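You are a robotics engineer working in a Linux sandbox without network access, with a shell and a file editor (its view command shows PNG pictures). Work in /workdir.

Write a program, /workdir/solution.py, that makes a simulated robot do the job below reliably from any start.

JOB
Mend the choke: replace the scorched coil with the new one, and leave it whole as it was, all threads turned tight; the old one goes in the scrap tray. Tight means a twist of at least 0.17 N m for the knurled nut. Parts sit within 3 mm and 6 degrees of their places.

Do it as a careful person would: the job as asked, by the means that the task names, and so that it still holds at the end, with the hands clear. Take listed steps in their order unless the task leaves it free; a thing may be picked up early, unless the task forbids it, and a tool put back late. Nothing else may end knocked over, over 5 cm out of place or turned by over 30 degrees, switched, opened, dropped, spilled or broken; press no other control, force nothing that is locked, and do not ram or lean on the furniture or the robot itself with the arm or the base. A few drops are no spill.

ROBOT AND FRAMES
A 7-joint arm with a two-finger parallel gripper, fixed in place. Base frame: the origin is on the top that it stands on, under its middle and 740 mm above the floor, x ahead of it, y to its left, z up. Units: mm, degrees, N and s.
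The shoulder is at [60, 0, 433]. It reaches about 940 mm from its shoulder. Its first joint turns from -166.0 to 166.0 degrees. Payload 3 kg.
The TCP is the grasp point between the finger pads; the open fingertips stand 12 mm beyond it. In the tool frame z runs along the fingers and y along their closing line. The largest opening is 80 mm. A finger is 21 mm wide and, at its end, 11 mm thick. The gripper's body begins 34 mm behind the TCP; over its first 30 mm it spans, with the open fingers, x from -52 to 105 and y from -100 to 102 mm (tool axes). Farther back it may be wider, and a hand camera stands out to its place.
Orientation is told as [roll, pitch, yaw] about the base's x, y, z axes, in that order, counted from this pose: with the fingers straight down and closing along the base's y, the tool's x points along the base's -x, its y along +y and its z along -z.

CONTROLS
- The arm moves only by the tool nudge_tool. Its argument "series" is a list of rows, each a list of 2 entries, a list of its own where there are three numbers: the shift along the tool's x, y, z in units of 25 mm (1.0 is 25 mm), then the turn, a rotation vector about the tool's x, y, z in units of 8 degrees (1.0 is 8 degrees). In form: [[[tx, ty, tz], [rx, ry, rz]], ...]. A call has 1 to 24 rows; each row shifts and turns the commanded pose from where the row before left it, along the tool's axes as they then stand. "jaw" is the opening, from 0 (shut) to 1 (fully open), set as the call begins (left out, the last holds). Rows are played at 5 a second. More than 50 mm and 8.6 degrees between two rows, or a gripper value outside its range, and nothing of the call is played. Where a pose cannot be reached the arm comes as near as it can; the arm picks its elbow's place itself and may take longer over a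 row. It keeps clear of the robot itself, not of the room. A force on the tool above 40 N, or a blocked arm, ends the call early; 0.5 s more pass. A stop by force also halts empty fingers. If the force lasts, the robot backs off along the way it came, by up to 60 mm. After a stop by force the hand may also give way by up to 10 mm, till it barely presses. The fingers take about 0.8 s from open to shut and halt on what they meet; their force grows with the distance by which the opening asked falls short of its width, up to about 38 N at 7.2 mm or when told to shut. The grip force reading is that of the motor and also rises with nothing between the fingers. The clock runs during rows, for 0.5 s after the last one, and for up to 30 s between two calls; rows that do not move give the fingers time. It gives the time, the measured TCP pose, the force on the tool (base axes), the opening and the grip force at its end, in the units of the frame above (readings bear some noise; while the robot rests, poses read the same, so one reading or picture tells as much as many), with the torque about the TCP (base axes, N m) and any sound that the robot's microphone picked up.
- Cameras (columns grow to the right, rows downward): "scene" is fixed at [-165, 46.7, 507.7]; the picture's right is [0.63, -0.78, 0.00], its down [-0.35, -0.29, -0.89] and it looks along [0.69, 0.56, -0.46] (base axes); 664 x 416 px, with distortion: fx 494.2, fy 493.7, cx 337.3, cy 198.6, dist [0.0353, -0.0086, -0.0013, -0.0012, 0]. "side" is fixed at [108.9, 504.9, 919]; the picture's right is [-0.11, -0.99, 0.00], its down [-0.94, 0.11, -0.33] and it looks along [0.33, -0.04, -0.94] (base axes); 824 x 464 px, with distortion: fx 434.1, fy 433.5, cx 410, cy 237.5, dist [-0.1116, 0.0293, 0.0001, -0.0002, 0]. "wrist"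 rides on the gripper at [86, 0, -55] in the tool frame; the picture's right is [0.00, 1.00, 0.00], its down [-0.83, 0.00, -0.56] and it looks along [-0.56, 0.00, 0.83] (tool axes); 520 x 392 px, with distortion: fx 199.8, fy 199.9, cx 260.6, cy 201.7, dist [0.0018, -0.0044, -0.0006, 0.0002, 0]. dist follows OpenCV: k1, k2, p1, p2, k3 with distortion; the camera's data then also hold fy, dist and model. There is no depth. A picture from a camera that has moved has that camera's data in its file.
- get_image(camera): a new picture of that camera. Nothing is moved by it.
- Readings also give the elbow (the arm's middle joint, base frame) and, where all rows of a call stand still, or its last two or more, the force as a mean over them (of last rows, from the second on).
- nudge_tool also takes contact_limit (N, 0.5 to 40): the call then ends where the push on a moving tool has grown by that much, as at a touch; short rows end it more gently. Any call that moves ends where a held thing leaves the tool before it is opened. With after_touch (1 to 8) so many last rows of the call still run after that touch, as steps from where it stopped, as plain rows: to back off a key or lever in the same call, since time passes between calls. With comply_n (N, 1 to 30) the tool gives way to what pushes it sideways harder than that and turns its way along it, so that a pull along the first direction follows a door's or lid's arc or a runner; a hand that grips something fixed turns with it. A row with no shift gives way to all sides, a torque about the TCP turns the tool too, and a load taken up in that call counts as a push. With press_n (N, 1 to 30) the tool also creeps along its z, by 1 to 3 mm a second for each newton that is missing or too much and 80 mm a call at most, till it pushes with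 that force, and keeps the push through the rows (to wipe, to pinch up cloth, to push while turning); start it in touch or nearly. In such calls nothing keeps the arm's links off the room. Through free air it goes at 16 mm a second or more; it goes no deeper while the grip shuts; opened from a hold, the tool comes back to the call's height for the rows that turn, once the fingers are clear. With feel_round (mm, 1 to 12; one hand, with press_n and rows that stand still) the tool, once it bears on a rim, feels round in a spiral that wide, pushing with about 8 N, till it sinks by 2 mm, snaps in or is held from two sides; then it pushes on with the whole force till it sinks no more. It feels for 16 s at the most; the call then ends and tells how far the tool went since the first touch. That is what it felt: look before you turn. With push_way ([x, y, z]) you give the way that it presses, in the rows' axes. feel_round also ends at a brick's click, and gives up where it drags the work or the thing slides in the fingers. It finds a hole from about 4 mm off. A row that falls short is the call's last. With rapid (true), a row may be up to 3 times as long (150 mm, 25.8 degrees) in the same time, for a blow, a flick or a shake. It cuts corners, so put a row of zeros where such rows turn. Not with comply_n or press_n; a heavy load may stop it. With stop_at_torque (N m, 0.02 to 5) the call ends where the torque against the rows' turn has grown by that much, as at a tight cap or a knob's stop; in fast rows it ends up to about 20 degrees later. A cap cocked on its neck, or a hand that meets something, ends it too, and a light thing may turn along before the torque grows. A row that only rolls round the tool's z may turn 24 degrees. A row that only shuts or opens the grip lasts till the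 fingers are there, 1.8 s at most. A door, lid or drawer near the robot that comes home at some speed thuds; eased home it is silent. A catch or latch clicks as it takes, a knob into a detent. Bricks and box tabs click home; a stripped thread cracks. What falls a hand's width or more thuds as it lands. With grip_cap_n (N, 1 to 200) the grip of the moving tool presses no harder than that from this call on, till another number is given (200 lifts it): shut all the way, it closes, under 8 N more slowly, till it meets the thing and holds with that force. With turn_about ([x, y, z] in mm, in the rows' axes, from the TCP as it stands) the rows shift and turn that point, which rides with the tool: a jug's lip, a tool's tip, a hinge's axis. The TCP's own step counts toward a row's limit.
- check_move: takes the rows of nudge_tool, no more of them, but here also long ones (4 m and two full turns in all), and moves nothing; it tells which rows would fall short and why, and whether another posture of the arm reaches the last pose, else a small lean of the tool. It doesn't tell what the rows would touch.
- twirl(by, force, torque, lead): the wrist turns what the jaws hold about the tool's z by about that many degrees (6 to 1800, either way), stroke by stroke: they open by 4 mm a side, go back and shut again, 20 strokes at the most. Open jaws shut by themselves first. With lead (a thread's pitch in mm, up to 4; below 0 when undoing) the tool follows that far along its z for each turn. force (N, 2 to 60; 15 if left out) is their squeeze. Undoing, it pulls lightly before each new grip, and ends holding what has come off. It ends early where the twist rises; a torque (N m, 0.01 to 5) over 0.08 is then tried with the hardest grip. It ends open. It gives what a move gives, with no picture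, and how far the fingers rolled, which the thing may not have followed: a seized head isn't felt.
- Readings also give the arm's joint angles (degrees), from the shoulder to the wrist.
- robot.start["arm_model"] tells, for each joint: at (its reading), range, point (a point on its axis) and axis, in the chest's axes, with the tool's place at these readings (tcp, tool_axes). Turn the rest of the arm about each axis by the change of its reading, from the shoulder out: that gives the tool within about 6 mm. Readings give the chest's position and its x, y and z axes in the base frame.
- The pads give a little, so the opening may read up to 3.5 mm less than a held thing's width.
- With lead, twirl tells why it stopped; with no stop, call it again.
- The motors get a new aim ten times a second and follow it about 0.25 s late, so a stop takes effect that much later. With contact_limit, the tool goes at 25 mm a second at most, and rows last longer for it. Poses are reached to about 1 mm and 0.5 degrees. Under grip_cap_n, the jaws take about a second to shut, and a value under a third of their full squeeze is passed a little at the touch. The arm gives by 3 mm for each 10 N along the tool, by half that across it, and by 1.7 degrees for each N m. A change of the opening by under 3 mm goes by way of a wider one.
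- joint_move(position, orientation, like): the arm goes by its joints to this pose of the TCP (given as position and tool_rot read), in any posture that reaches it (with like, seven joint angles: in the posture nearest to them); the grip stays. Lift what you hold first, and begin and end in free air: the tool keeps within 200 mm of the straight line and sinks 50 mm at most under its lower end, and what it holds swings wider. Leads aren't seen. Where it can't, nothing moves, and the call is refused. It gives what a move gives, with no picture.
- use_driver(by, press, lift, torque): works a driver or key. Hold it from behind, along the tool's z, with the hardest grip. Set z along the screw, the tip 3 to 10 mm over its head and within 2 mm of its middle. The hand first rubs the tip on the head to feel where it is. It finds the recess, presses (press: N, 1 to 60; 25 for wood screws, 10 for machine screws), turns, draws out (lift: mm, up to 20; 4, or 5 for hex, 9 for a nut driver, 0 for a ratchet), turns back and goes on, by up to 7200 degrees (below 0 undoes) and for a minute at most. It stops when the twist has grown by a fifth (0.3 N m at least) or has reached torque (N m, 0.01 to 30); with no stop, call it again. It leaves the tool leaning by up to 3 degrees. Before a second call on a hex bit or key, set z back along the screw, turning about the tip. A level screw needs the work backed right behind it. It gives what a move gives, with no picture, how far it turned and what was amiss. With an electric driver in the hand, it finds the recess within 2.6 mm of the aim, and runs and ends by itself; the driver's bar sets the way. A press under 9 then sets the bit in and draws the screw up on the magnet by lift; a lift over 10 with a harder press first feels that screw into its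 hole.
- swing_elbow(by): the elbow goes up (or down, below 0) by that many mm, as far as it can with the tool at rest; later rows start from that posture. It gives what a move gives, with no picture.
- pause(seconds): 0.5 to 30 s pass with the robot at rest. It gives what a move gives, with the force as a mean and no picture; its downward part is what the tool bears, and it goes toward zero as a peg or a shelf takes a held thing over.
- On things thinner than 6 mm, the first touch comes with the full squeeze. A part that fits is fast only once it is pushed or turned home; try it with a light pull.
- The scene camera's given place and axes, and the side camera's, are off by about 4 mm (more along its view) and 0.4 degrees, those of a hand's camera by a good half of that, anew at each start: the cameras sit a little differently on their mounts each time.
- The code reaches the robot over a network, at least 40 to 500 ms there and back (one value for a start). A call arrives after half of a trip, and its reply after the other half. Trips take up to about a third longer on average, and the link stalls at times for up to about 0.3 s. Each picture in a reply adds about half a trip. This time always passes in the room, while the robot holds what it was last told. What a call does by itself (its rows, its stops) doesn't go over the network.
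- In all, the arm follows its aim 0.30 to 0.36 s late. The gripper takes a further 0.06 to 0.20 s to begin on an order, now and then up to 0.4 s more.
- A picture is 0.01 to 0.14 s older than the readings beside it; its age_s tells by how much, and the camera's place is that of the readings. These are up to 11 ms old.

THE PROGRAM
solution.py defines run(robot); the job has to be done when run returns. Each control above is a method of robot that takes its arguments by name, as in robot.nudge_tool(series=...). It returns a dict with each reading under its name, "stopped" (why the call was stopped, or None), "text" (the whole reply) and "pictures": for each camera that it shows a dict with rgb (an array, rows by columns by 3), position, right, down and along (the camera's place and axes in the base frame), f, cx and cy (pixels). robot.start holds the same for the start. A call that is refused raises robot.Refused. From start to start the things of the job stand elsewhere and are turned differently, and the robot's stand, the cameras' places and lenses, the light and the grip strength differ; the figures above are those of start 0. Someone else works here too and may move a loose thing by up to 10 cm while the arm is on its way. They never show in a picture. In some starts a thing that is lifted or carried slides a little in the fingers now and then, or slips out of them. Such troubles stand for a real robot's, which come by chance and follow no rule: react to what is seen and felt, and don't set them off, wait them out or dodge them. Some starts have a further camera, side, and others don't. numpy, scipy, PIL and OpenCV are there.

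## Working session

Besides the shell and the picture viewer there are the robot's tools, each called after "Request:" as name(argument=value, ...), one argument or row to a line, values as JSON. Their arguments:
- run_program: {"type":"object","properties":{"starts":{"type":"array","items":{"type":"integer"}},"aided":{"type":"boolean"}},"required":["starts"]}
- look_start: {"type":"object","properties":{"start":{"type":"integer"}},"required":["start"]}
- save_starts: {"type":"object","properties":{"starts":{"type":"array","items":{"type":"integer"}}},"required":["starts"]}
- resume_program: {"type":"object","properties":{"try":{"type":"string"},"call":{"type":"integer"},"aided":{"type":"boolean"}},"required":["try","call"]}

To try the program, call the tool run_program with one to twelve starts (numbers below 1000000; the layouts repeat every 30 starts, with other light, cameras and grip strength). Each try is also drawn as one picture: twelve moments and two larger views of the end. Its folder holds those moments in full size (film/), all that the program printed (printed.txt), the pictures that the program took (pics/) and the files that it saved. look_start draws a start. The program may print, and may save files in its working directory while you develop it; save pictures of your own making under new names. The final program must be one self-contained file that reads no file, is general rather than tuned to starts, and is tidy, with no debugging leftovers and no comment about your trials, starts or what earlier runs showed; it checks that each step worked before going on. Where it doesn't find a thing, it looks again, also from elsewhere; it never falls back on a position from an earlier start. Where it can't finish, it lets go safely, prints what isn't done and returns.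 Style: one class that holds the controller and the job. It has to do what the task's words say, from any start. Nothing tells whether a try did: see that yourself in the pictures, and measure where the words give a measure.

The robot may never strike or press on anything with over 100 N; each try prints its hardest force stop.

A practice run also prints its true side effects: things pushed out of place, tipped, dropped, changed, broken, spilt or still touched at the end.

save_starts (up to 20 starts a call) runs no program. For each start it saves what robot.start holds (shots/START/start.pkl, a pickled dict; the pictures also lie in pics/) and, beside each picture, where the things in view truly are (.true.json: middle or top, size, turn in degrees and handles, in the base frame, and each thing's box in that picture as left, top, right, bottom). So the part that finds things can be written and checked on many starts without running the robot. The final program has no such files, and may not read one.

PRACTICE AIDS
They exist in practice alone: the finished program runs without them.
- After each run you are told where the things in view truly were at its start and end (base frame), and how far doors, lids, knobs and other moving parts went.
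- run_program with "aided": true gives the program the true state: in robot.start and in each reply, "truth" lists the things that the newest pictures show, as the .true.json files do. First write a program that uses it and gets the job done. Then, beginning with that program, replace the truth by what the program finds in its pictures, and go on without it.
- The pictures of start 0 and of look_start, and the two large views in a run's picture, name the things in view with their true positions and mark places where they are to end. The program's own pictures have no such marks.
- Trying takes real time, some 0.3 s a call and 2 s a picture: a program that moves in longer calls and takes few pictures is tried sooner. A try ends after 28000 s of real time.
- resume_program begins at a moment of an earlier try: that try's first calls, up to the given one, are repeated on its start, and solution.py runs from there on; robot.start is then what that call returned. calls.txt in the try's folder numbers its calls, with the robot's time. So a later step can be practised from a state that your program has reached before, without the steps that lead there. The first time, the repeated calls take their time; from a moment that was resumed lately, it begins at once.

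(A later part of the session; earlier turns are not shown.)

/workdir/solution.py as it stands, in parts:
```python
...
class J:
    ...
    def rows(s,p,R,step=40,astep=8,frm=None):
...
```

Request:
run_program(
  starts=[1,4,7,16],
  aided=true,
)

```text
start 1: the program ran to its end; ended at 51 s after 36 calls; force stops 0; side effects: none; picture: runs/006_start1/film.png
truly, at the start (base frame, mm): choke core middle [507.0, 514.0, 57.0], turned -151.0 degrees; red choke coil middle [560.0, 543.0, 39.0], turned -151.0 degrees; spacer ring middle [560.0, 543.0, 62.0], turned -151.0 degrees; new coil middle [313.0, 358.0, 17.0], turned -62.0 degrees; spacer ring middle [507.0, 514.0, 62.0], turned -151.0 degrees; blue choke coil middle [455.0, 485.0, 39.0], turned -151.0 degrees; spacer ring middle [455.0, 485.0, 62.0], turned -151.0 degrees; iron yoke middle [507.0, 514.0, 74.0], turned -151.0 degrees; insulating bar middle [507.0, 514.0, 86.0], turned -151.0 degrees; clamp bar middle [507.0, 514.0, 96.0], turned -151.0 degrees; knurled nut middle [597.0, 563.0, 111.0], turned -151.0 degrees; knurled nut middle [418.0, 465.0, 111.0], turned -151.0 degrees; scorched coil middle [507.0, 514.0, 39.0], turned -151.0 degrees; scrap tray top [389.0, 220.0, 4.0], turned -150.0 degrees; scrap tray middle [389.0, 220.0, 15.0], turned -150.0 degrees
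truly, at the end (base frame, mm): choke core middle [507.0, 514.0, 57.0], turned -151.0 degrees; red choke coil middle [560.0, 543.0, 39.0], turned -151.0 degrees; spacer ring middle [560.0, 543.0, 62.0], turned -151.0 degrees; new coil middle [313.0, 358.0, 17.0], turned -62.0 degrees; spacer ring middle [507.0, 514.0, 62.0], turned -151.0 degrees; blue choke coil middle [455.0, 485.0, 39.0], turned -151.0 degrees; spacer ring middle [455.0, 485.0, 62.0], turned -151.0 degrees; iron yoke middle [507.0, 514.0, 74.0], turned -151.0 degrees; insulating bar middle [507.0, 514.0, 86.0], turned -151.0 degrees; clamp bar middle [507.0, 514.0, 96.0], turned -151.0 degrees; knurled nut middle [597.0, 563.0, 111.0], turned -151.0 degrees; knurled nut middle [418.0, 465.0, 111.0], turned -151.0 degrees; scorched coil middle [507.0, 514.0, 39.0], turned -151.0 degrees; scrap tray top [389.0, 220.0, 4.0], turned -150.0 degrees; scrap tray middle [389.0, 220.0, 15.0], turned -150.0 degrees; leaflet middle [758.0, 201.0, 133.0], turned -126.0 degrees
7 0.11 0.  ] [ 0.1  -0.3   0.19] F [0.5, -0.4, -0.8] T [0.0, 0.01, 0.01] op 80.1 0.1  21.8
go [484.2 487.3 188.1] [0.1, 0.0, -63.2] err [ 0.17 -0.29 28.1 ] [ -0.07  -0.1  112.19] F [-0.3, -0.2, 0.9] T [-0.02, -0.01, -0.03] op 80.1 0.1  23.6
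nudge_tool{} [485.2 487.1 187.9] [0.1, -0.1, -63.2]  F [0.2, -1.2, -0.1] T [0.03, -0.01, -0.01] op 80.1 0.1  25.6
      ['mean force: [-0.2, -0.22, 0.05]']
nudge_tool{} [485.5 488.  188.9] [0.1, -0.1, -63.2]  F [-1.1, 0.0, 0.0] T [0.04, -0.02, 0.0] op 80.1 0.0  27.7
      ['mean force: [0.12, -0.17, -0.2]']
nudge_tool{} [485.5 488.  188.9] [0.1, -0.1, -63.2]  F [-0.2, -0.9, -0.4] T [0.01, -0.01, -0.01] op 80.1 0.0  29.7
      ['mean force: [-0.02, -0.04, 0.16]']
nudge_tool{} [487.1 487.6 188.9] [0.1, -0.1, -63.2]  F [0.0, 1.0, -0.1] T [-0.01, -0.05, 0.01] op 80.1 0.1  31.7
      ['mean force: [0.35, -0.12, 0.02]']
go [486.7 487.7 189.1] [0.1, -0.1, -63.3] err [-20.3 -26.3  39.1] [ 0.   -0.16 92.3 ] F [0.0, -0.7, 0.7] T [0.03, -0.01, -0.02] op 47.9 0.1  34.0
go [486.6 487.7 189.1] [0.1, -0.1, -63.3] err [-20.4 -26.3  96.1] [ 0.   -0.16 92.3 ] F [-0.5, 0.0, 0.3] T [0.04, -0.01, 0.0] op 47.9 0.0  35.5
nudge_tool{'jaw': 0} [486.6 487.7 189.1] [0.1, -0.1, -63.3]  F [0.2, -0.7, 0.3] T [0.0, 0.02, 0.0] op 0.0 27.3  37.5
      ['mean force: [0.25, 0.06, 0.07]']
nudge_tool{} [486.5 488.4 192.8] [0.1, -0.1, -63.3]  F [-1.1, 0.4, 0.0] T [0.03, 0.0, -0.02] op 0.0 26.8  39.4
      ['mean force: [-0.26, 0.34, 0.03]']
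nudge_tool{} [486.6 488.1 196.5] [0.1, -0.1, -63.3]  F [-0.4, 0.4, 0.1] T [0.0, 0.03, 0.01] op 0.0 27.2  41.4
      ['mean force: [-0.2, -0.04, -0.27]']
nudge_tool{} [486.3 488.2 201.4] [0.1, -0.1, -63.3]  F [0.9, -0.3, 0.1] T [0.03, 0.03, -0.01] op 0.0 27.3  43.4
      ['mean force: [-0.03, 0.02, 0.04]']
nudge_tool{} [486.6 487.9 205. ] [0.1, -0.1, -63.3]  F [0.3, 0.7, -0.1] T [-0.02, -0.01, 0.04] op 0.0 27.5  45.3
      ['mean force: [0.01, -0.06, 0.11]']
    TRUTH {'name': 'choke core', 'centre': [507.0, 514.0, 57.0], 'yaw': -151.0, 'tilt': 0, 'foot_top_z': [0.0, 113.0]}
nudge_tool{} [486.9 488.8 189. ] [0.1, -0.1, -63.3]  F [-0.3, 0.0, 0.2] T [-0.01, -0.01, 0.0] op 0.0 27.3  48.9
      ['mean force: [0.2, 0.12, 0.16]']
go [486.9 488.8 189. ] [0.1, -0.1, -63.3] err [   0.    0. -100.] [ 0.   -0.16 92.3 ] F [0.2, 0.1, -0.4] T [-0.01, -0.03, -0.01] op 47.7 0.1  50.7
    TRUTH {'name': 'choke core', 'centre': [507.0, 514.0, 57.0], 'yaw': -151.0, 'tilt': 0, 'foot_top_z': [0.0, 113.0]}
54.12377405166626 1797837858.8914537

start 4: the program ran to its end; ended at 45 s after 36 calls; force stops 0; side effects: none; picture: runs/006_start4/film.png
truly, at the start (base frame, mm): choke core middle [343.0, 49.0, 57.0], turned 43.0 degrees; red choke coil middle [299.0, 8.0, 39.0], turned 43.0 degrees; spacer ring middle [299.0, 8.0, 62.0], turned 43.0 degrees; new coil middle [579.0, 32.0, 17.0], turned 33.0 degrees; spacer ring middle [343.0, 49.0, 62.0], turned 43.0 degrees; blue choke coil middle [387.0, 90.0, 39.0], turned 43.0 degrees; spacer ring middle [387.0, 90.0, 62.0], turned 43.0 degrees; iron yoke middle [343.0, 49.0, 74.0], turned 43.0 degrees; insulating bar middle [343.0, 49.0, 86.0], turned 43.0 degrees; clamp bar middle [343.0, 49.0, 96.0], turned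 43.0 degrees; knurled nut middle [269.0, -20.0, 111.0], turned 43.0 degrees; knurled nut middle [418.0, 118.0, 111.0], turned 43.0 degrees; scorched coil middle [343.0, 49.0, 39.0], turned 43.0 degrees; scrap tray top [771.0, 29.0, 4.0], turned 10.0 degrees
truly, at the end (base frame, mm): choke core middle [343.0, 49.0, 57.0], turned 43.0 degrees; red choke coil middle [299.0, 8.0, 39.0], turned 43.0 degrees; spacer ring middle [299.0, 8.0, 62.0], turned 43.0 degrees; new coil middle [579.0, 32.0, 17.0], turned 33.0 degrees; spacer ring middle [343.0, 49.0, 62.0], turned 43.0 degrees; blue choke coil middle [387.0, 90.0, 39.0], turned 43.0 degrees; spacer ring middle [387.0, 90.0, 62.0], turned 43.0 degrees; iron yoke middle [343.0, 49.0, 74.0], turned 43.0 degrees; insulating bar middle [343.0, 49.0, 86.0], turned 43.0 degrees; clamp bar middle [343.0, 49.0, 96.0], turned 43.0 degrees; knurled nut middle [269.0, -20.0, 111.0], turned 43.0 degrees; knurled nut middle [418.0, 118.0, 111.0], turned 43.0 degrees; scorched coil middle [343.0, 49.0, 39.0], turned 43.0 degrees; scrap tray top [771.0, 29.0, 4.0], turned 10.0 degrees; leaflet middle [539.0, 350.0, 133.0], turned -11.0 degrees
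 [-0.4, 0.2, -87.5] err [ 2.1 -0.3  0.9] [  0.43   0.12 -22.68] F [0.5, 0.1, -0.1] T [0.02, 0.04, 0.0] op 80.0 0.0  19.8
go [343.9  49.3 171.9] [-0.3, -0.2, -30.0] err [ 0.9  0.3 11.9] [ 0.36 -0.09 39.82] F [0.9, 0.3, 0.2] T [0.0, 0.02, 0.02] op 80.0 0.0  22.4
nudge_tool{} [344.1  50.4 171.7] [-0.3, -0.2, -30.1]  F [0.1, -0.6, -0.2] T [0.0, 0.02, -0.04] op 80.0 0.0  23.9
      ['mean force: [-0.16, 0.13, 0.02]']
nudge_tool{} [344.9  51.  171.9] [-0.3, -0.2, -30.1]  F [-0.2, -0.7, 0.4] T [0.04, 0.02, -0.02] op 80.0 0.0  25.3
      ['mean force: [0.04, 0.08, 0.32]']
nudge_tool{} [344.8  51.  171.9] [-0.3, -0.2, -30.1]  F [-0.2, 0.2, 0.3] T [0.01, 0.01, 0.02] op 80.0 0.1  26.8
      ['mean force: [0.13, 0.2, -0.16]']
nudge_tool{} [345.6  52.9 172. ] [-0.3, -0.2, -30.1]  F [-0.5, 0.2, 0.2] T [0.01, -0.01, 0.01] op 80.0 0.1  28.2
      ['mean force: [0.21, 0.22, -0.07]']
go [346.1  52.1 169.7] [-0.1, 0.1, -22.7] err [ 3.1  3.1 19.7] [ 0.03  0.15 65.7 ] F [-0.8, 0.3, -0.1] T [-0.01, 0.01, 0.02] op 47.9 0.1  29.5
go [346.1  52.1 169.7] [-0.2, 0.1, -22.7] err [ 3.1  3.1 76.7] [ 0.12  0.2  65.7 ] F [-0.2, 0.0, 0.9] T [0.02, 0.0, 0.02] op 47.9 0.1  30.6
nudge_tool{'jaw': 0} [346.1  52.1 169.7] [-0.2, 0.1, -22.7]  F [0.0, 0.8, -0.3] T [-0.01, -0.02, -0.02] op 0.1 32.2  32.1
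      ['mean force: [0.06, 0.01, -0.07]']
nudge_tool{} [346.   51.9 174.8] [-0.2, 0.1, -22.7]  F [0.8, -0.4, 0.0] T [0.0, 0.0, 0.02] op 0.1 31.8  33.8
      ['mean force: [-0.18, -0.17, -0.07]']
nudge_tool{} [346.2  51.8 178.5] [-0.2, 0.1, -22.7]  F [-0.7, 0.2, -0.9] T [0.02, 0.02, 0.04] op 0.1 31.3  35.5
      ['mean force: [-0.09, 0.17, -0.08]']
nudge_tool{} [346.   52.1 182.4] [-0.2, 0.1, -22.7]  F [-0.5, 0.2, 0.1] T [0.02, 0.0, 0.0] op 0.1 31.9  37.2
      ['mean force: [-0.11, 0.03, -0.26]']
nudge_tool{} [346.6  52.5 186.2] [-0.2, 0.1, -22.7]  F [0.5, -0.1, 0.2] T [0.03, -0.05, 0.03] op 0.1 31.5  39.0
      ['mean force: [-0.07, -0.1, -0.04]']
    TRUTH {'name': 'choke core', 'centre': [343.0, 49.0, 57.0], 'yaw': 43.0, 'tilt': 0, 'foot_top_z': [0.0, 113.0]}
nudge_tool{} [345.5  52.2 169.9] [-0.2, 0.1, -22.7]  F [0.3, 0.9, 0.2] T [0.03, 0.0, 0.0] op 0.1 32.0  42.0
      ['mean force: [-0.35, 0.17, 0.07]']
go [346.   52.1 270.7] [-0.3, 0.3, 43.1] err [ 0.5 -0.1  0.8] [ 0.3  0.3 -0.1] F [0.3, -0.2, -0.1] T [-0.02, 0.01, -0.02] op 48.0 0.1  44.9
    TRUTH {'name': 'choke core', 'centre': [343.0, 49.0, 57.0], 'yaw': 43.0, 'tilt': 0, 'foot_top_z': [0.0, 113.0]}
51.22951602935791 1797837859.8217442

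start 7: the program ran to its end; ended at 49 s after 36 calls; force stops 0; side effects: none; picture: runs/006_start7/film.png
truly, at the start (base frame, mm): choke core middle [669.0, -39.0, 57.0], turned -140.0 degrees; red choke coil middle [714.0, 0.0, 39.0], turned -140.0 degrees; spacer ring middle [714.0, 0.0, 62.0], turned -140.0 degrees; new coil middle [379.0, 51.0, 17.0], turned -1.0 degrees; spacer ring middle [669.0, -39.0, 62.0], turned -140.0 degrees; blue choke coil middle [623.0, -78.0, 39.0], turned -140.0 degrees; spacer ring middle [623.0, -78.0, 62.0], turned -140.0 degrees; iron yoke middle [669.0, -39.0, 74.0], turned -140.0 degrees; insulating bar middle [669.0, -39.0, 86.0], turned -140.0 degrees; clamp bar middle [669.0, -39.0, 96.0], turned -140.0 degrees; knurled nut middle [746.0, 27.0, 111.0], turned -140.0 degrees; knurled nut middle [591.0, -105.0, 111.0], turned -140.0 degrees; scorched coil middle [669.0, -39.0, 39.0], turned -140.0 degrees; scrap tray top [204.0, -131.0, 4.0], turned -164.0 degrees; leaflet middle [583.0, -306.0, 133.0], turned 178.0 degrees; scrap tray middle [204.0, -131.0, 15.0], turned -164.0 degrees
truly, at the end (base frame, mm): choke core middle [664.0, -38.0, 57.0], turned -140.0 degrees; red choke coil middle [710.0, 0.0, 39.0], turned -140.0 degrees; spacer ring middle [710.0, 0.0, 62.0], turned -140.0 degrees; new coil middle [379.0, 51.0, 17.0], turned -1.0 degrees; spacer ring middle [664.0, -39.0, 62.0], turned -140.0 degrees; blue choke coil middle [619.0, -77.0, 39.0], turned -140.0 degrees; spacer ring middle [619.0, -77.0, 62.0], turned -140.0 degrees; iron yoke middle [664.0, -39.0, 74.0], turned -140.0 degrees; insulating bar middle [664.0, -39.0, 86.0], turned -140.0 degrees; clamp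 bar middle [664.0, -39.0, 96.0], turned -140.0 degrees; knurled nut middle [742.0, 27.0, 111.0], turned -140.0 degrees; knurled nut middle [587.0, -104.0, 111.0], turned -140.0 degrees; scorched coil middle [664.0, -39.0, 39.0], turned -140.0 degrees; scrap tray top [204.0, -131.0, 4.0], turned -164.0 degrees; leaflet middle [583.0, -306.0, 133.0], turned 178.0 degrees
.1, -123.3] err [ 0.33  0.36 -0.4 ] [-0.1   0.1  -0.36] F [-0.6, 0.5, 0.5] T [0.01, 0.01, 0.05] op 80.0 0.0  20.6
go [634.3 -37.  159.9] [-0.3, 0.0, -3.8] err [ 0.23 -0.24 -0.1 ] [0.3  0.   0.14] F [0.2, 0.2, -0.1] T [0.0, 0.0, 0.01] op 80.0 0.2  24.9
nudge_tool{} [634.1 -35.8 159.8] [-0.3, 0.0, -3.8]  F [0.2, -0.3, 0.0] T [-0.02, -0.01, 0.0] op 80.0 0.0  26.4
      ['mean force: [0.07, -0.02, -0.25]']
nudge_tool{} [635.  -34.8 159.7] [-0.3, 0.0, -3.8]  F [-0.6, -0.6, 0.6] T [0.02, -0.02, -0.01] op 80.0 0.0  27.8
      ['mean force: [0.5, -0.26, -0.08]']
nudge_tool{} [634.8 -33.8 159.7] [-0.3, 0.0, -3.8]  F [0.3, -0.1, -0.2] T [0.03, -0.01, 0.02] op 80.0 0.0  29.3
      ['mean force: [-0.1, -0.17, -0.13]']
nudge_tool{} [635.1 -32.1 159.4] [-0.3, 0.1, -3.8]  F [0.2, -0.8, 0.3] T [-0.03, -0.02, 0.0] op 80.0 0.0  30.8
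      ['mean force: [-0.18, -0.06, 0.09]']
go [668.7 -39.4 149.9] [-0.1, 0.1, 39.7] err [-0.3 -0.4 -0.1] [0.1 0.1 0.3] F [-0.3, -0.2, -0.9] T [0.0, -0.02, -0.06] op 47.9 0.1  33.2
go [668.2 -40.2  93.3] [0.3, -0.2, 40.2] err [-0.8 -1.2  0.3] [-0.3 -0.2 -0.2] F [0.1, 0.4, 0.6] T [0.02, -0.01, 0.01] op 47.9 0.1  35.3
nudge_tool{'jaw': 0} [667.9 -39.7  93.3] [0.4, -0.2, 40.2]  F [-2.0, 1.7, 0.7] T [0.23, -0.18, 0.21] op 23.8 37.5  36.8
      ['mean force: [-1.06, 0.95, 0.3]']
nudge_tool{} [667.9 -39.7  93.3] [0.3, -0.2, 40.2]  F [3.7, 0.5, -9.5] T [0.04, -0.05, 0.06] op 23.8 37.7  38.6
      ['mean force: [3.82, 0.49, -9.03]']
nudge_tool{} [667.8 -39.7  93.4] [0.4, -0.1, 40.2]  F [7.4, -0.2, -17.7] T [-0.05, 0.03, -0.01] op 23.8 38.8  40.3
      ['mean force: [8.89, 0.22, -18.21]']
nudge_tool{} [666.1 -39.8  93.4] [0.5, 0.2, 40.2]  F [6.7, 0.2, -24.4] T [-0.04, -0.03, 0.06] op 23.8 37.9  42.0
      ['mean force: [7.12, -0.36, -24.15]']
nudge_tool{} [663.7 -39.   93.7] [0.7, 0.4, 40.2]  F [3.8, 0.2, -29.1] T [-0.18, 0.0, -0.06] op 23.8 38.2  43.8
      ['mean force: [4.39, 0.01, -29.29]']
    TRUTH {'name': 'choke core', 'centre': [664.0, -38.0, 57.0], 'yaw': -140.0, 'tilt': 0, 'foot_top_z': [0.0, 113.0]}
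nudge_tool{} [663.8 -39.   93.7] [0.7, 0.4, 40.2]  F [-17.7, 0.4, 3.5] T [-0.07, 0.13, 0.03] op 23.8 38.0  46.8
      ['mean force: [-17.92, 1.12, 3.87]']
go [666.5 -37.9 192.9] [-0.5, -0.5, 40.3] err [ 2.7  1.1 -0.8] [ 0.5 -0.5 -0.3] F [0.3, 0.3, 0.5] T [-0.03, -0.03, -0.04] op 48.0 0.1  48.6
    TRUTH {'name': 'choke core', 'centre': [664.0, -38.0, 57.0], 'yaw': -140.0, 'tilt': 0, 'foot_top_z': [0.0, 113.0]}
105.03010773658752 1797837859.4717517

start 16: the program ran to its end; ended at 45 s after 36 calls; force stops 0; side effects: none; picture: runs/006_start16/film.png
truly, at the start (base frame, mm): choke core middle [644.0, 508.0, 57.0], turned -124.0 degrees; red choke coil middle [678.0, 558.0, 39.0], turned -124.0 degrees; spacer ring middle [678.0, 558.0, 62.0], turned -124.0 degrees; new coil middle [431.0, 401.0, 17.0], turned 175.0 degrees; spacer ring middle [644.0, 508.0, 62.0], turned -124.0 degrees; blue choke coil middle [610.0, 458.0, 39.0], turned -124.0 degrees; spacer ring middle [610.0, 458.0, 62.0], turned -124.0 degrees; iron yoke middle [644.0, 508.0, 74.0], turned -124.0 degrees; insulating bar middle [644.0, 508.0, 86.0], turned -124.0 degrees; clamp bar middle [644.0, 508.0, 96.0], turned -124.0 degrees; knurled nut middle [702.0, 592.0, 111.0], turned -124.0 degrees; knurled nut middle [587.0, 424.0, 111.0], turned -124.0 degrees; scorched coil middle [644.0, 508.0, 39.0], turned -124.0 degrees; scrap tray top [375.0, 219.0, 4.0], turned -163.0 degrees; scrap tray middle [375.0, 219.0, 15.0], turned -163.0 degrees
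truly, at the end (base frame, mm): choke core middle [644.0, 508.0, 57.0], turned -124.0 degrees; red choke coil middle [678.0, 558.0, 39.0], turned -124.0 degrees; spacer ring middle [678.0, 558.0, 62.0], turned -124.0 degrees; new coil middle [431.0, 401.0, 17.0], turned 175.0 degrees; spacer ring middle [644.0, 508.0, 62.0], turned -124.0 degrees; blue choke coil middle [610.0, 458.0, 39.0], turned -124.0 degrees; spacer ring middle [610.0, 458.0, 62.0], turned -124.0 degrees; iron yoke middle [644.0, 508.0, 74.0], turned -124.0 degrees; insulating bar middle [644.0, 508.0, 86.0], turned -124.0 degrees; clamp bar middle [644.0, 508.0, 96.0], turned -124.0 degrees; knurled nut middle [702.0, 592.0, 111.0], turned -124.0 degrees; knurled nut middle [587.0, 424.0, 111.0], turned -124.0 degrees; scorched coil middle [644.0, 508.0, 39.0], turned -124.0 degrees; scrap tray top [375.0, 219.0, 4.0], turned -163.0 degrees; leaflet middle [821.0, 294.0, 133.0], turned -115.0 degrees; scrap tray middle [375.0, 219.0, 15.0], turned -163.0 degrees
1, -81.3] err [ 0.31 -0.13  0.6 ] [-0.1   0.1   2.32] F [-0.3, 0.1, 0.1] T [0.03, 0.02, 0.01] op 80.1 0.1  19.8
go [617.9 484.9 190.6] [0.1, 0.1, -81.3] err [ 0.31 -0.13 30.6 ] [ -0.17  -0.05 122.32] F [0.4, 0.3, 0.0] T [0.01, -0.02, 0.0] op 80.1 0.0  21.1
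nudge_tool{} [619.  485.  190.4] [0.1, 0.1, -81.3]  F [0.2, 0.3, 0.3] T [0.01, -0.03, 0.01] op 80.1 0.1  22.7
      ['mean force: [0.29, 0.07, -0.01]']
nudge_tool{} [620.7 483.3 190.4] [0.1, 0.1, -81.3]  F [-0.2, 1.2, 0.6] T [0.02, -0.01, 0.02] op 80.1 0.1  24.3
      ['mean force: [-0.19, 0.15, -0.01]']
nudge_tool{} [621.3 482.8 191.2] [0.1, 0.1, -81.8]  F [0.3, 0.6, 0.3] T [-0.01, -0.02, -0.03] op 80.1 0.1  25.9
      ['mean force: [-0.08, -0.15, 0.14]']
nudge_tool{} [621.5 483.7 191.2] [0.1, 0.1, -81.8]  F [-0.2, 0.4, 0.0] T [-0.01, 0.0, 0.03] op 80.1 0.1  27.6
      ['mean force: [-0.4, 0.13, 0.07]']
go [621.5 483.7 191.1] [0.1, 0.1, -81.8] err [-22.5 -24.3  41.1] [ -0.17  -0.07 137.8 ] F [0.4, -0.2, -0.3] T [0.01, -0.01, -0.01] op 48.2 0.0  29.4
go [621.5 483.7 191.1] [0.1, 0.1, -81.8] err [-22.5 -24.3  98.1] [ -0.17  -0.07 137.8 ] F [0.5, 0.0, 0.5] T [0.0, -0.02, 0.01] op 48.2 0.0  30.7
nudge_tool{'jaw': 0} [621.5 483.8 191.1] [0.1, 0.1, -81.8]  F [0.4, 0.3, -0.7] T [-0.03, 0.01, 0.0] op 0.1 32.1  32.5
      ['mean force: [0.09, 0.08, 0.04]']
nudge_tool{} [622.  482.8 193.7] [0.1, 0.1, -81.8]  F [-1.3, -0.1, 0.1] T [0.0, 0.0, 0.0] op 0.1 32.2  34.3
      ['mean force: [0.2, 0.17, 0.32]']
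nudge_tool{} [622.3 482.6 198.3] [0.1, 0.1, -81.8]  F [0.1, 0.3, 1.0] T [0.02, 0.02, 0.0] op 0.1 31.6  36.1
      ['mean force: [-0.03, 0.26, 0.44]']
nudge_tool{} [622.9 484.  203. ] [0.1, 0.1, -81.8]  F [-0.1, 0.1, 0.5] T [0.0, 0.0, -0.01] op 0.1 31.3  37.9
      ['mean force: [0.0, -0.21, 0.12]']
nudge_tool{} [622.9 483.9 206.9] [0.1, 0.1, -81.8]  F [0.1, 0.3, 0.3] T [-0.01, 0.01, -0.01] op 0.1 31.8  39.7
      ['mean force: [0.18, 0.17, 0.06]']
    TRUTH {'name': 'choke core', 'centre': [644.0, 508.0, 57.0], 'yaw': -124.0, 'tilt': 0, 'foot_top_z': [0.0, 113.0]}
nudge_tool{} [624.1 482.2 193.1] [0.1, 0.1, -81.8]  F [-0.6, -0.2, 0.0] T [0.01, -0.02, -0.03] op 0.1 31.9  42.9
      ['mean force: [-0.07, 0.09, -0.03]']
go [624.1 482.2 193.1] [0.1, 0.1, -82.3] err [   0.    0. -100.] [ -0.17  -0.07 138.3 ] F [0.2, -0.6, -0.4] T [0.02, 0.03, 0.04] op 48.2 0.1  44.6
    TRUTH {'name': 'choke core', 'centre': [644.0, 508.0, 57.0], 'yaw': -124.0, 'tilt': 0, 'foot_top_z': [0.0, 113.0]}
51.18303871154785 1797837858.6622262
```

```bash
cd /workdir; head -8 runs/006_start4/printed.txt | cut -c1-150; python3 - <<'E'
import pickle,numpy as np,cv2
for s in (4,7,16):
  for r in pickle.load(open(f'runs/006_start{s}/log.pkl','rb'))[:7]:
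    print(s,r['position'],r['tool_rot'],r['joint angles'])
E
ls runs/006_start4/film
```

```text
go [477.9 -83.  350. ] [0.0, 0.0, 0.0] err [-0.3 -0.1  0. ] [0. 0. 0.] F [0.2, 0.7, -0.7] T [0.02, -0.01, 0.03] op 80.0 0.0  1.1
go [343.7  47.7 351. ] [0.0, -0.2, 10.0] err [ 0.7 -1.3  1. ] [-0.   -0.2  -0.18] F [0.7, 0.2, -0.5] T [-0.02, 0.02, 0.0] op 80.0 0.0  2.8
go [341.7  51.4 192.1] [0.2, 0.1, 9.9] err [-1.3  2.4  2.1] [-0.2   0.1  -0.08] F [-0.2, 1.3, -0.1] T [-0.01, 0.03, -0.01] op 80.0 0.1  5.4
go [343.4  47.8 186.4] [0.1, 0.1, 69.6] err [ 0.4 -1.2 -3.6] [-0.1   0.1   0.22] F [-0.1, 0.3, 0.1] T [0.02, -0.01, -0.01] op 80.0 0.0  8.3
go [342.8  48.6 191. ] [0.0, 0.0, 129.8] err [-0.2 -0.4  1. ] [0.   0.   0.02] F [-0.4, 0.2, 0.6] T [-0.01, -0.01, 0.02] op 80.0 0.0  11.1
go [342.7  49.7 190.2] [0.0, -0.4, -50.3] err [-0.3  0.7  0.2] [ 0.   -0.4   0.12] F [0.6, 0.4, -0.3] T [0.01, -0.02, 0.0] op 80.0 0.0  17.7
go [345.1  48.7 190.9] [-0.4, 0.2, -87.5] err [ 2.1 -0.3  0.9] [  0.43   0.12 -22.68] F [0.5, 0.1, -0.1] T [0.02, 0.04, 0.0] op 80.0 0.0  19.8
go [343.9  49.3 171.9] [-0.3, -0.2, -30.0] err [ 0.9  0.3 11.9] [ 0.36 -0.09 39.82] F [0.9, 0.3, 0.2] T [0.0, 0.02, 0.02] op 80.0 0.0  22.4
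4 [343.7, 47.7, 351.0] [0.0, -0.2, 10.0] [13.3, -44.0, -4.3, 170.1, -3.7, 53.7, 2.4]
4 [341.7, 51.4, 192.1] [0.2, 0.1, 9.9] [58.9, -12.4, -62.1, 173.5, -41.5, 16.5, 27.8]
4 [343.4, 47.8, 186.4] [0.1, 0.1, 69.6] [63.8, -10.6, -67.5, 173.1, -42.1, 14.8, -31.9]
4 [342.8, 48.6, 191.0] [0.0, 0.0, 129.8] [62.7, -13.2, -67.3, 172.9, -45.4, 17.2, -89.8]
4 [342.7, 49.7, 190.2] [0.0, -0.4, -50.3] [55.9, -10.6, -58.2, 173.8, -39.1, 14.8, 86.5]
4 [345.1, 48.7, 190.9] [-0.4, 0.2, -87.5] [54.4, -10.3, -55.9, 173.6, -33.8, 15.0, 119.4]
4 [343.9, 49.3, 171.9] [-0.3, -0.2, -30.0] [77.9, -3.4, -76.6, 173.8, -27.9, 7.9, 59.0]
7 [600.9, -34.1, 351.8] [-0.2, 0.1, -3.6] [10.1, 4.5, -13.8, 125.4, 1.1, 50.3, -0.7]
7 [631.7, -37.3, 188.9] [0.0, -0.2, -3.6] [6.9, 26.6, -10.3, 122.3, 8.7, 31.6, -6.1]
7 [635.2, -36.7, 189.3] [0.0, 0.0, 56.4] [-3.4, 26.6, -0.3, 121.5, 0.3, 31.9, -60.2]
7 [635.4, -37.0, 189.2] [0.1, 0.0, 116.1] [-15.3, 27.2, 11.3, 121.2, -9.7, 32.5, -113.2]
7 [633.6, -37.1, 189.8] [0.3, 0.3, -63.8] [19.0, 28.5, -22.1, 121.3, 19.9, 33.4, 46.3]
7 [634.4, -36.4, 189.6] [0.1, 0.1, -123.3] [29.8, 31.6, -32.8, 120.5, 29.2, 35.6, 100.0]
7 [634.3, -37.0, 159.9] [-0.3, 0.0, -3.8] [5.2, 30.7, -8.4, 120.8, 8.3, 29.0, -5.4]
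16 [588.9, 460.1, 351.5] [0.1, 0.4, 40.9] [49.2, 31.7, -10.4, 85.6, 6.2, 63.6, -3.4]
16 [619.4, 483.7, 189.7] [0.1, -0.4, 40.9] [47.8, 51.4, -9.4, 77.1, 9.5, 51.9, -4.9]
16 [617.6, 487.2, 189.1] [-0.2, 0.0, 101.2] [39.5, 51.3, 2.2, 76.6, -2.3, 52.0, -58.8]
16 [618.3, 485.4, 189.9] [0.1, 0.1, 161.1] [31.1, 52.2, 13.7, 76.2, -13.6, 53.2, -113.3]
16 [618.0, 484.9, 190.6] [0.1, 0.1, -81.3] [-2.3, 91.9, 87.4, 72.2, -91.0, 86.8, -208.7]
16 [617.9, 484.9, 190.6] [0.1, 0.1, -81.3] [-2.3, 91.9, 87.4, 72.2, -91.0, 86.8, -208.7]
16 [617.9, 484.9, 190.6] [0.1, 0.1, -81.3] [-2.3, 91.9, 87.4, 72.2, -91.0, 86.8, -208.7]
00_0s.png
01_5s.png
02_11s.png
03_11s.png
04_17s.png
05_22s.png
06_28s.png
07_34s.png
08_39s.png
09_39s.png
10_45s.png
11_45s.png
```

View /workdir/runs/006_start4/film.png

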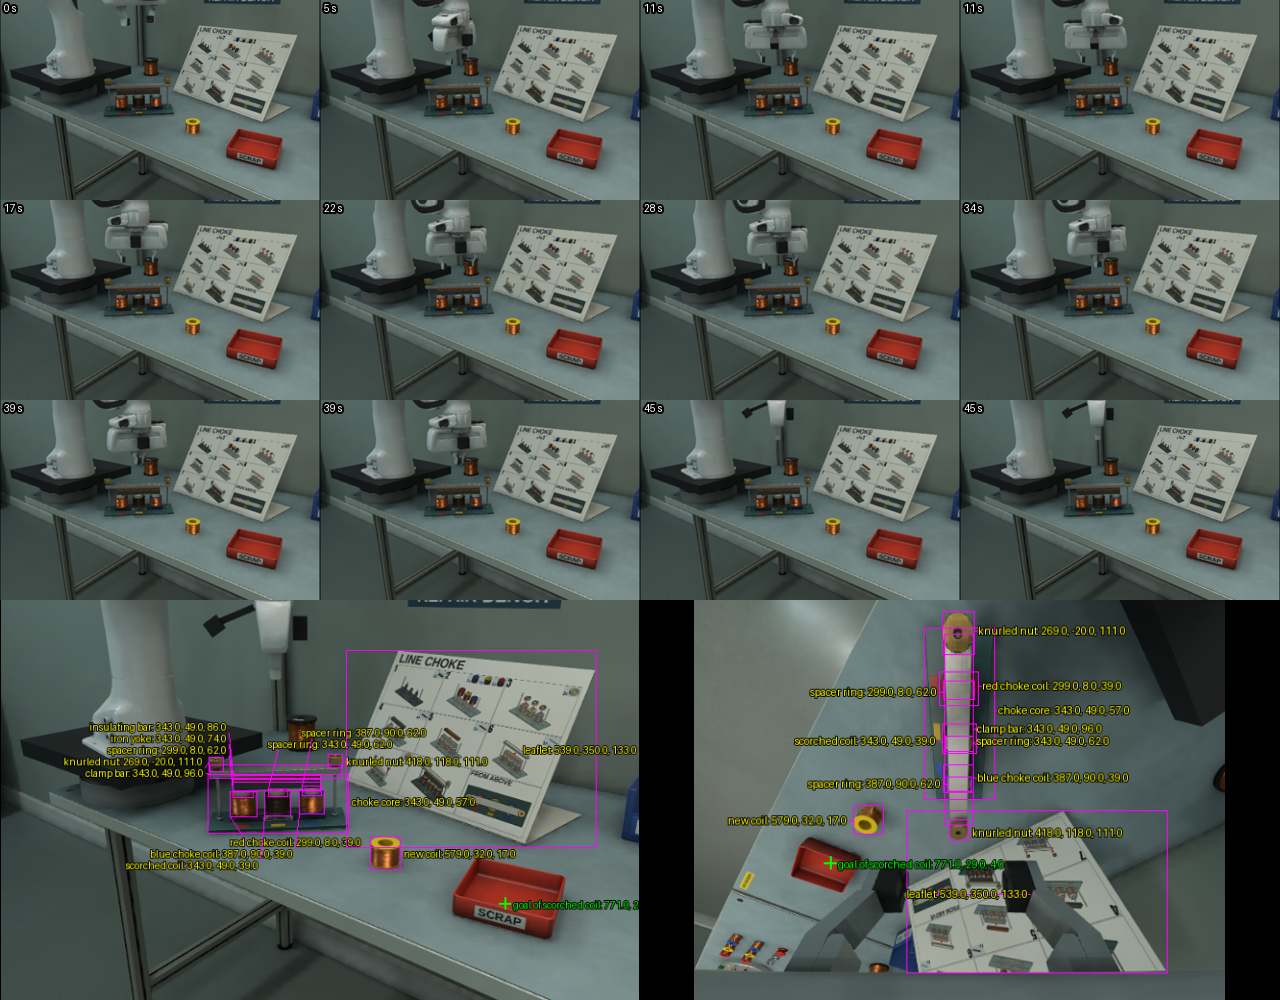

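```bash
cd /workdir; python3 - <<'E'
import pickle,numpy as np,cv2,sys
sys.path.insert(0,'dev')
from base import *
for s in (1,4,7,16):
    L=pickle.load(open(f'runs/006_start{s}/log.pkl','rb'))[6:11]
    g0=cv2.cvtColor(L[0]['pictures']['wrist']['rgb'],cv2.COLOR_RGB2GRAY)
    P0=L[0]['pictures']['wrist']; C0=np.array([P0['right'],P0['down'],P0['along']])
    T={t['name']:t for t in L[0]['truth'] if 'centre' in t}; c=np.array(T['choke core']['centre'])
    q=C0@(c-P0['position']); uv=(q[:2]/q[2]*200+[260,201])
    m=np.zeros_like(g0); cv2.circle(m,tuple(uv.astype(int)),70,255,-1); m[250:]=0
    pts=cv2.goodFeaturesToTrack(g0,60,0.03,4,mask=m)
    for r in L:
        P=r['pictures']['wrist']; g=cv2.cvtColor(P['rgb'],cv2.COLOR_RGB2GRAY)
        p1,st,_=cv2.calcOpticalFlowPyrLK(g0,g,pts,None,winSize=(11,11))
        C=np.array([P['right'],P['down'],P['along']]); q1=C@(c-P['position']); uv1=(q1[:2]/q1[2]*200+[260,201])
        print(s,'tcp',C0@(np.array(r['position'])-L[0]['position']),'cam',C0@(P['position']-P0['position']),'pred',(uv1-uv)*q[2]/200,'seen',np.median((p1-pts)[:,0],0)*q[2]/200)
E
```

```text
1 tcp [0. 0. 0.] cam [0. 0. 0.] pred [0. 0.] seen [0. 0.]
1 tcp [0.8  0.41 0.52] cam [1.03 0.46 0.44] pred [-0.88 -0.73] seen [-1.01 -0.8 ]
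1 tcp [ 1.48  0.42 -0.68] cam [ 1.57  0.51 -0.74] pred [-1.61 -0.5 ] seen [-1.46 -0.31]
1 tcp [ 1.48  0.42 -0.68] cam [ 1.57  0.45 -0.65] pred [-1.57 -0.46] seen [-1.37 -0.25]
1 tcp [ 2.73  1.31 -0.07] cam [ 3.04  1.34 -0.04] pred [-2.98 -1.49] seen [-2.77 -1.5 ]
4 tcp [0. 0. 0.] cam [0. 0. 0.] pred [0. 0.] seen [0. 0.]
4 tcp [ 1.05 -0.42 -0.05] cam [ 1.35 -0.49 -0.46] pred [-1.42  0.51] seen [-1.07  0.47]
4 tcp [ 1.97  0.02 -0.  ] cam [ 2.13 -0.36 -0.02] pred [-2.13  0.39] seen [-1.88  0.15]
4 tcp [ 1.92 -0.05 -0.05] cam [ 2.13 -0.36 -0.02] pred [-2.12  0.39] seen [-2.07  0.19]
4 tcp [ 3.97 -0.21 -0.29] cam [ 4.41 -0.23 -0.31] pred [-4.33  0.27] seen [-3.76  0.5 ]
7 tcp [0. 0. 0.] cam [0. 0. 0.] pred [0. 0.] seen [0. 0.]
7 tcp [ 1.18 -0.28 -0.08] cam [ 0.98 -0.22 -0.15] pred [-0.95  0.24] seen [-1.17  0.04]
7 tcp [2.24 0.35 0.47] cam [2.33 0.18 0.35] pred [-2.29 -0.18] seen [-2.36 -0.3 ]
7 tcp [3.23 0.14 0.31] cam [3.52 0.15 0.08] pred [-3.49 -0.16] seen [-3.29 -0.1 ]
7 tcp [4.95 0.13 0.66] cam [4.95 0.44 0.38] pred [-4.95 -0.44] seen [-5.21 -0.63]
16 tcp [0. 0. 0.] cam [0. 0. 0.] pred [0. 0.] seen [0. 0.]
16 tcp [ 1.1  -0.06  0.21] cam [ 1.09  0.25 -0.07] pred [-0.98 -0.23] seen [-0.83  0.01]
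16 tcp [2.53 1.54 1.3 ] cam [2.44 1.62 0.98] pred [-2.28 -1.89] seen [-2.38 -1.49]
16 tcp [3.05 2.47 0.96] cam [3.97 2.64 0.6 ] pred [-3.19 -3.06] seen [-2.97 -2.28]
16 tcp [3.38 1.76 0.48] cam [3.89 1.85 0.31] pred [-3.13 -2.22] seen [-3.24 -1.23]
```

```bash
cd /workdir; cat > dev/base.py <<'E'
import numpy as np, pickle, time
from scipy.spatial.transform import Rotation as Rot
np.set_printoptions(suppress=True,precision=2,linewidth=200)
R0=np.diag([-1.,1,-1]); Z=np.array([0,0,1.])
STILL=[[0,0,0],[0,0,0]]
def down(yaw,pitch=0): return Rot.from_euler('z',yaw,degrees=True).as_matrix()@Rot.from_euler('y',pitch,degrees=True).as_matrix()@R0
def wrap(a): return (a+180)%360-180
def bearing(p): return np.degrees(np.arctan2(p[1],p[0]-60))
def unit(a): return np.array([np.cos(np.radians(a)),np.sin(np.radians(a)),0])
def rotv(v): return Rot.from_rotvec(v,degrees=True).as_matrix()
class J:
    def __init__(s,robot):
        s.r=robot; s.last=robot.start; s.log=[]; s.f=open('log.txt','w'); s.t0=time.time(); s.sync()
    def say(s,*a): print(*a,file=s.f,flush=True)
    def pose(s):
        return np.array(s.last['position'],float), Rot.from_euler('xyz',s.last['tool_rot'],degrees=True).as_matrix()@R0
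    def sync(s):
        s.p,s.R=s.pose(); q=s.last['joint angles']; y=s.last['tool_rot'][2]
        g=bearing(s.p)-q[6]; s.yaw=g+wrap(y-g)
    def show(s,tag):
        q,Q=s.pose(); l=s.last
        std=('clock','position','tool_rot','force','torque','opening','gripper_force','joint angles','elbow','joints allow','chest','mean force')
        ex=[x for x in l['text'].split('\n') if not x.startswith(std)]
        s.say(f"{l['clock']:6.1f} {time.time()-s.t0:5.0f}",tag,q,round(l['tool_rot'][2]),'e',(q-s.p).round(1),Rot.from_matrix(Q@s.R.T).as_rotvec(degrees=True).round(1),'F',l.get('mean force',l['force']),'T',l['torque'],'op',l['opening'],round(l['gripper_force']),'j',[round(l['joint angles'][i]) for i in (2,3,6)],l['stopped'] or '',ex or '')
    def plan(s,p,yaw,step=45):
        p=np.array(p,float); d=p-s.p; dy=yaw-s.yaw
        fix=Rot.from_matrix(s.R.T@down(s.yaw)).as_rotvec(degrees=True)
        pure=np.linalg.norm(d)<1e-6 and np.linalg.norm(fix)<1e-6
        n=int(max(1,np.ceil(np.linalg.norm(d)/step),np.ceil(abs(dy)/(24 if pure else 8.3)-1e-9)))
        out=[]
        for i in range(n):
            Rn=down(s.yaw+dy*(i+1)/n)
            out.append([(s.R.T@d/n/25).round(5).tolist(),(Rot.from_matrix(s.R.T@Rn).as_rotvec(degrees=True)/8).round(5).tolist()]); s.R=Rn
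        s.p=p; s.yaw=yaw
        return out
    def play(s,rows,tag='',**k):
        while rows:
            s.last=s.r.nudge_tool(series=rows[:24],**k); rows=rows[24:]
            if s.last['stopped']: break
        s.show(tag+str(k or ''))
        if s.last['stopped']: s.sync()
        return s.last
    def go(s,p,yaw=None,step=45,still=0,**k):
        return s.play(s.plan(p,s.yaw if yaw is None else yaw,step)+[STILL]*still,'go',**k)
    def call(s,name,**k):
        s.last=getattr(s.r,name)(**k); s.show(name+str(k)); s.sync(); return s.last
    def snap(s,cam='wrist',names=(),tag=''):
        r=s.r.get_image(camera=cam)
        s.log.append({**s.last,**r,'tag':tag}); pickle.dump(s.log,open('log.pkl','wb'))
        for t in r.get('truth',[]):
            if t['name'] in names: s.say('    TRUTH',t['name'],t['centre'],t['yaw'],t['tilt'])
        return r
    def fz(s): return s.last.get('mean force',s.last['force'])[2]
def frame(truth):
    T={t['name']:t for t in truth if 'centre' in t}
    c=np.array(T['choke core']['centre']); yaw=T['choke core']['yaw']
    a=np.radians(yaw); u=np.array([np.cos(a),np.sin(a),0]); v=np.array([-u[1],u[0],0])
    c[2]=0
    return T,c,yaw,u,v
E
cat dev/base.py - > solution.py <<'E'
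def run(robot):
    j=J(robot)
    T,c,yaw,u,v=frame(robot.start['truth'])
    nuts=[np.array(t['centre'])*[1,1,0] for t in robot.start['truth'] if t['name']=='knurled nut']
    nuts={tuple(n) for n in nuts}
    j.go([*j.p[:2],350])
    j.go(c+Z*350,bearing(c))
    for k,n in enumerate(sorted(nuts)):
        n=np.array(n); y0=bearing(n)-105
        j.go(n+Z*170,y0,jaw=.45)
        z=116.5
        j.go(n+Z*z,step=20)
        for i in range(20):
            j.play([STILL]+j.plan(n+Z*(z+4),y0)+j.plan(n+Z*(z+4),y0+312)+[STILL]*3,'stroke',jaw=0)
            z+=312/360
            if j.fz()>-2.5:
                j.go(j.p+Z*3,still=3)
                if j.fz()>-2.5: break
            j.play([STILL]+j.plan(n+Z*z,y0+312)+j.plan(n+Z*z,y0),'back',jaw=.42)
            if i>8: j.snap(names=['knurled nut'])
        j.snap(names=['knurled nut'],tag='nutfree')
        j.play(j.plan(n+Z*160,j.yaw)+j.plan(n+Z*160,bearing(n))+[STILL]*5)
        j.snap(names=['knurled nut'],tag='nutheld')
        spot=np.array([[450,70,0],[500,70,0]][k])
        j.go(spot+Z*160); j.go(spot+Z*30); j.go(spot+Z*10,step=3,contact_limit=3)
        j.play([STILL]+j.plan(spot+Z*60,j.yaw),jaw=.5)
        j.snap(names=['knurled nut'],tag='nutparked')
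        j.go(spot+Z*170)
    def fold(a,ref): return ref+wrap(2*(a-ref))/2
    ya=fold(yaw,bearing(c))
    for name,z,foot,spot,y,w in [('clamp bar',104.5,91,[440,0,0],ya,24),('insulating bar',94.5,81,[440,-60,0],ya,22),('iron yoke',81,67,[440,-120,0],ya,26),('spacer ring',69.5,56,[550,70,0],ya-35,34),('scorched coil',58,22,[560,0,0],ya-35,44)]:
        spot=np.array(spot,float)
        j.go(c+Z*170,y,jaw=(w+14)/80); j.snap(tag='before '+name)
        j.go(c+Z*125); j.snap(tag='before '+name)
        j.go(c+Z*z,step=15)
        j.play([STILL]*3,jaw=0); j.snap(tag='grip '+name,names=[name])
        j.go(c+Z*(z+30),step=5,still=3); j.snap(tag='lifted '+name,names=[name])
        j.go(c+Z*170,still=5); j.snap(tag='held '+name,names=[name])
        j.go(spot+Z*170,0); j.go(spot+Z*(z-foot+12)); j.go(spot+Z*(z-foot-6),step=3,contact_limit=3)
        j.play([STILL]+j.plan(spot+Z*80,j.yaw),jaw=(w+14)/80)
        j.snap(names=[name],tag='parked '+name)
        j.go(spot+Z*170)
    j.go(c+Z*170,ya+90,jaw=1); j.snap(tag='bare')
    j.go(c+Z*130); j.snap(tag='bare')
    j.go(c+Z*130,ya-90); j.snap(tag='bare')
    print('done')
E
```

```text
(no output)
```

Request:
run_program(
  starts=[7],
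  aided=true,
)

```text
start 7: the program ran to its end; ended at 265 s after 143 calls; force stops 1, the hardest at 40 N; side effects: none; picture: runs/007_start7/film.png
truly, at the start (base frame, mm): choke core middle [669.0, -39.0, 57.0], turned -140.0 degrees; red choke coil middle [714.0, 0.0, 39.0], turned -140.0 degrees; spacer ring middle [714.0, 0.0, 62.0], turned -140.0 degrees; new coil middle [379.0, 51.0, 17.0], turned -1.0 degrees; spacer ring middle [669.0, -39.0, 62.0], turned -140.0 degrees; blue choke coil middle [623.0, -78.0, 39.0], turned -140.0 degrees; spacer ring middle [623.0, -78.0, 62.0], turned -140.0 degrees; iron yoke middle [669.0, -39.0, 74.0], turned -140.0 degrees; insulating bar middle [669.0, -39.0, 86.0], turned -140.0 degrees; clamp bar middle [669.0, -39.0, 96.0], turned -140.0 degrees; knurled nut middle [746.0, 27.0, 111.0], turned -140.0 degrees; knurled nut middle [591.0, -105.0, 111.0], turned -140.0 degrees; scorched coil middle [669.0, -39.0, 39.0], turned -140.0 degrees; scrap tray top [204.0, -131.0, 4.0], turned -164.0 degrees; leaflet middle [583.0, -306.0, 133.0], turned 178.0 degrees; scrap tray middle [204.0, -131.0, 15.0], turned -164.0 degrees
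truly, at the end (base frame, mm): choke core middle [668.0, -38.0, 57.0], turned -140.0 degrees; red choke coil middle [714.0, 0.0, 39.0], turned -140.0 degrees; spacer ring middle [714.0, 0.0, 62.0], turned -140.0 degrees; new coil middle [379.0, 51.0, 17.0], turned -1.0 degrees; spacer ring middle [549.0, 70.0, 6.0], turned -145.0 degrees; blue choke coil middle [622.0, -77.0, 39.0], turned -139.0 degrees; spacer ring middle [622.0, -77.0, 62.0], turned -140.0 degrees; iron yoke middle [440.0, -120.0, 7.0], turned 180.0 degrees; insulating bar middle [441.0, -60.0, 5.0], turned -180.0 degrees; clamp bar middle [441.0, 0.0, 5.0], turned -180.0 degrees; knurled nut middle [501.0, 71.0, 10.0], turned 31.0 degrees; knurled nut middle [451.0, 69.0, 10.0], turned 34.0 degrees; scorched coil middle [574.0, -2.0, 22.0], turned -144.0 degrees; scrap tray top [204.0, -131.0, 4.0], turned -164.0 degrees; leaflet middle [583.0, -306.0, 133.0], turned 178.0 degrees; wire reel middle [890.0, -400.0, 40.0], turned -160.0 degrees
done
```

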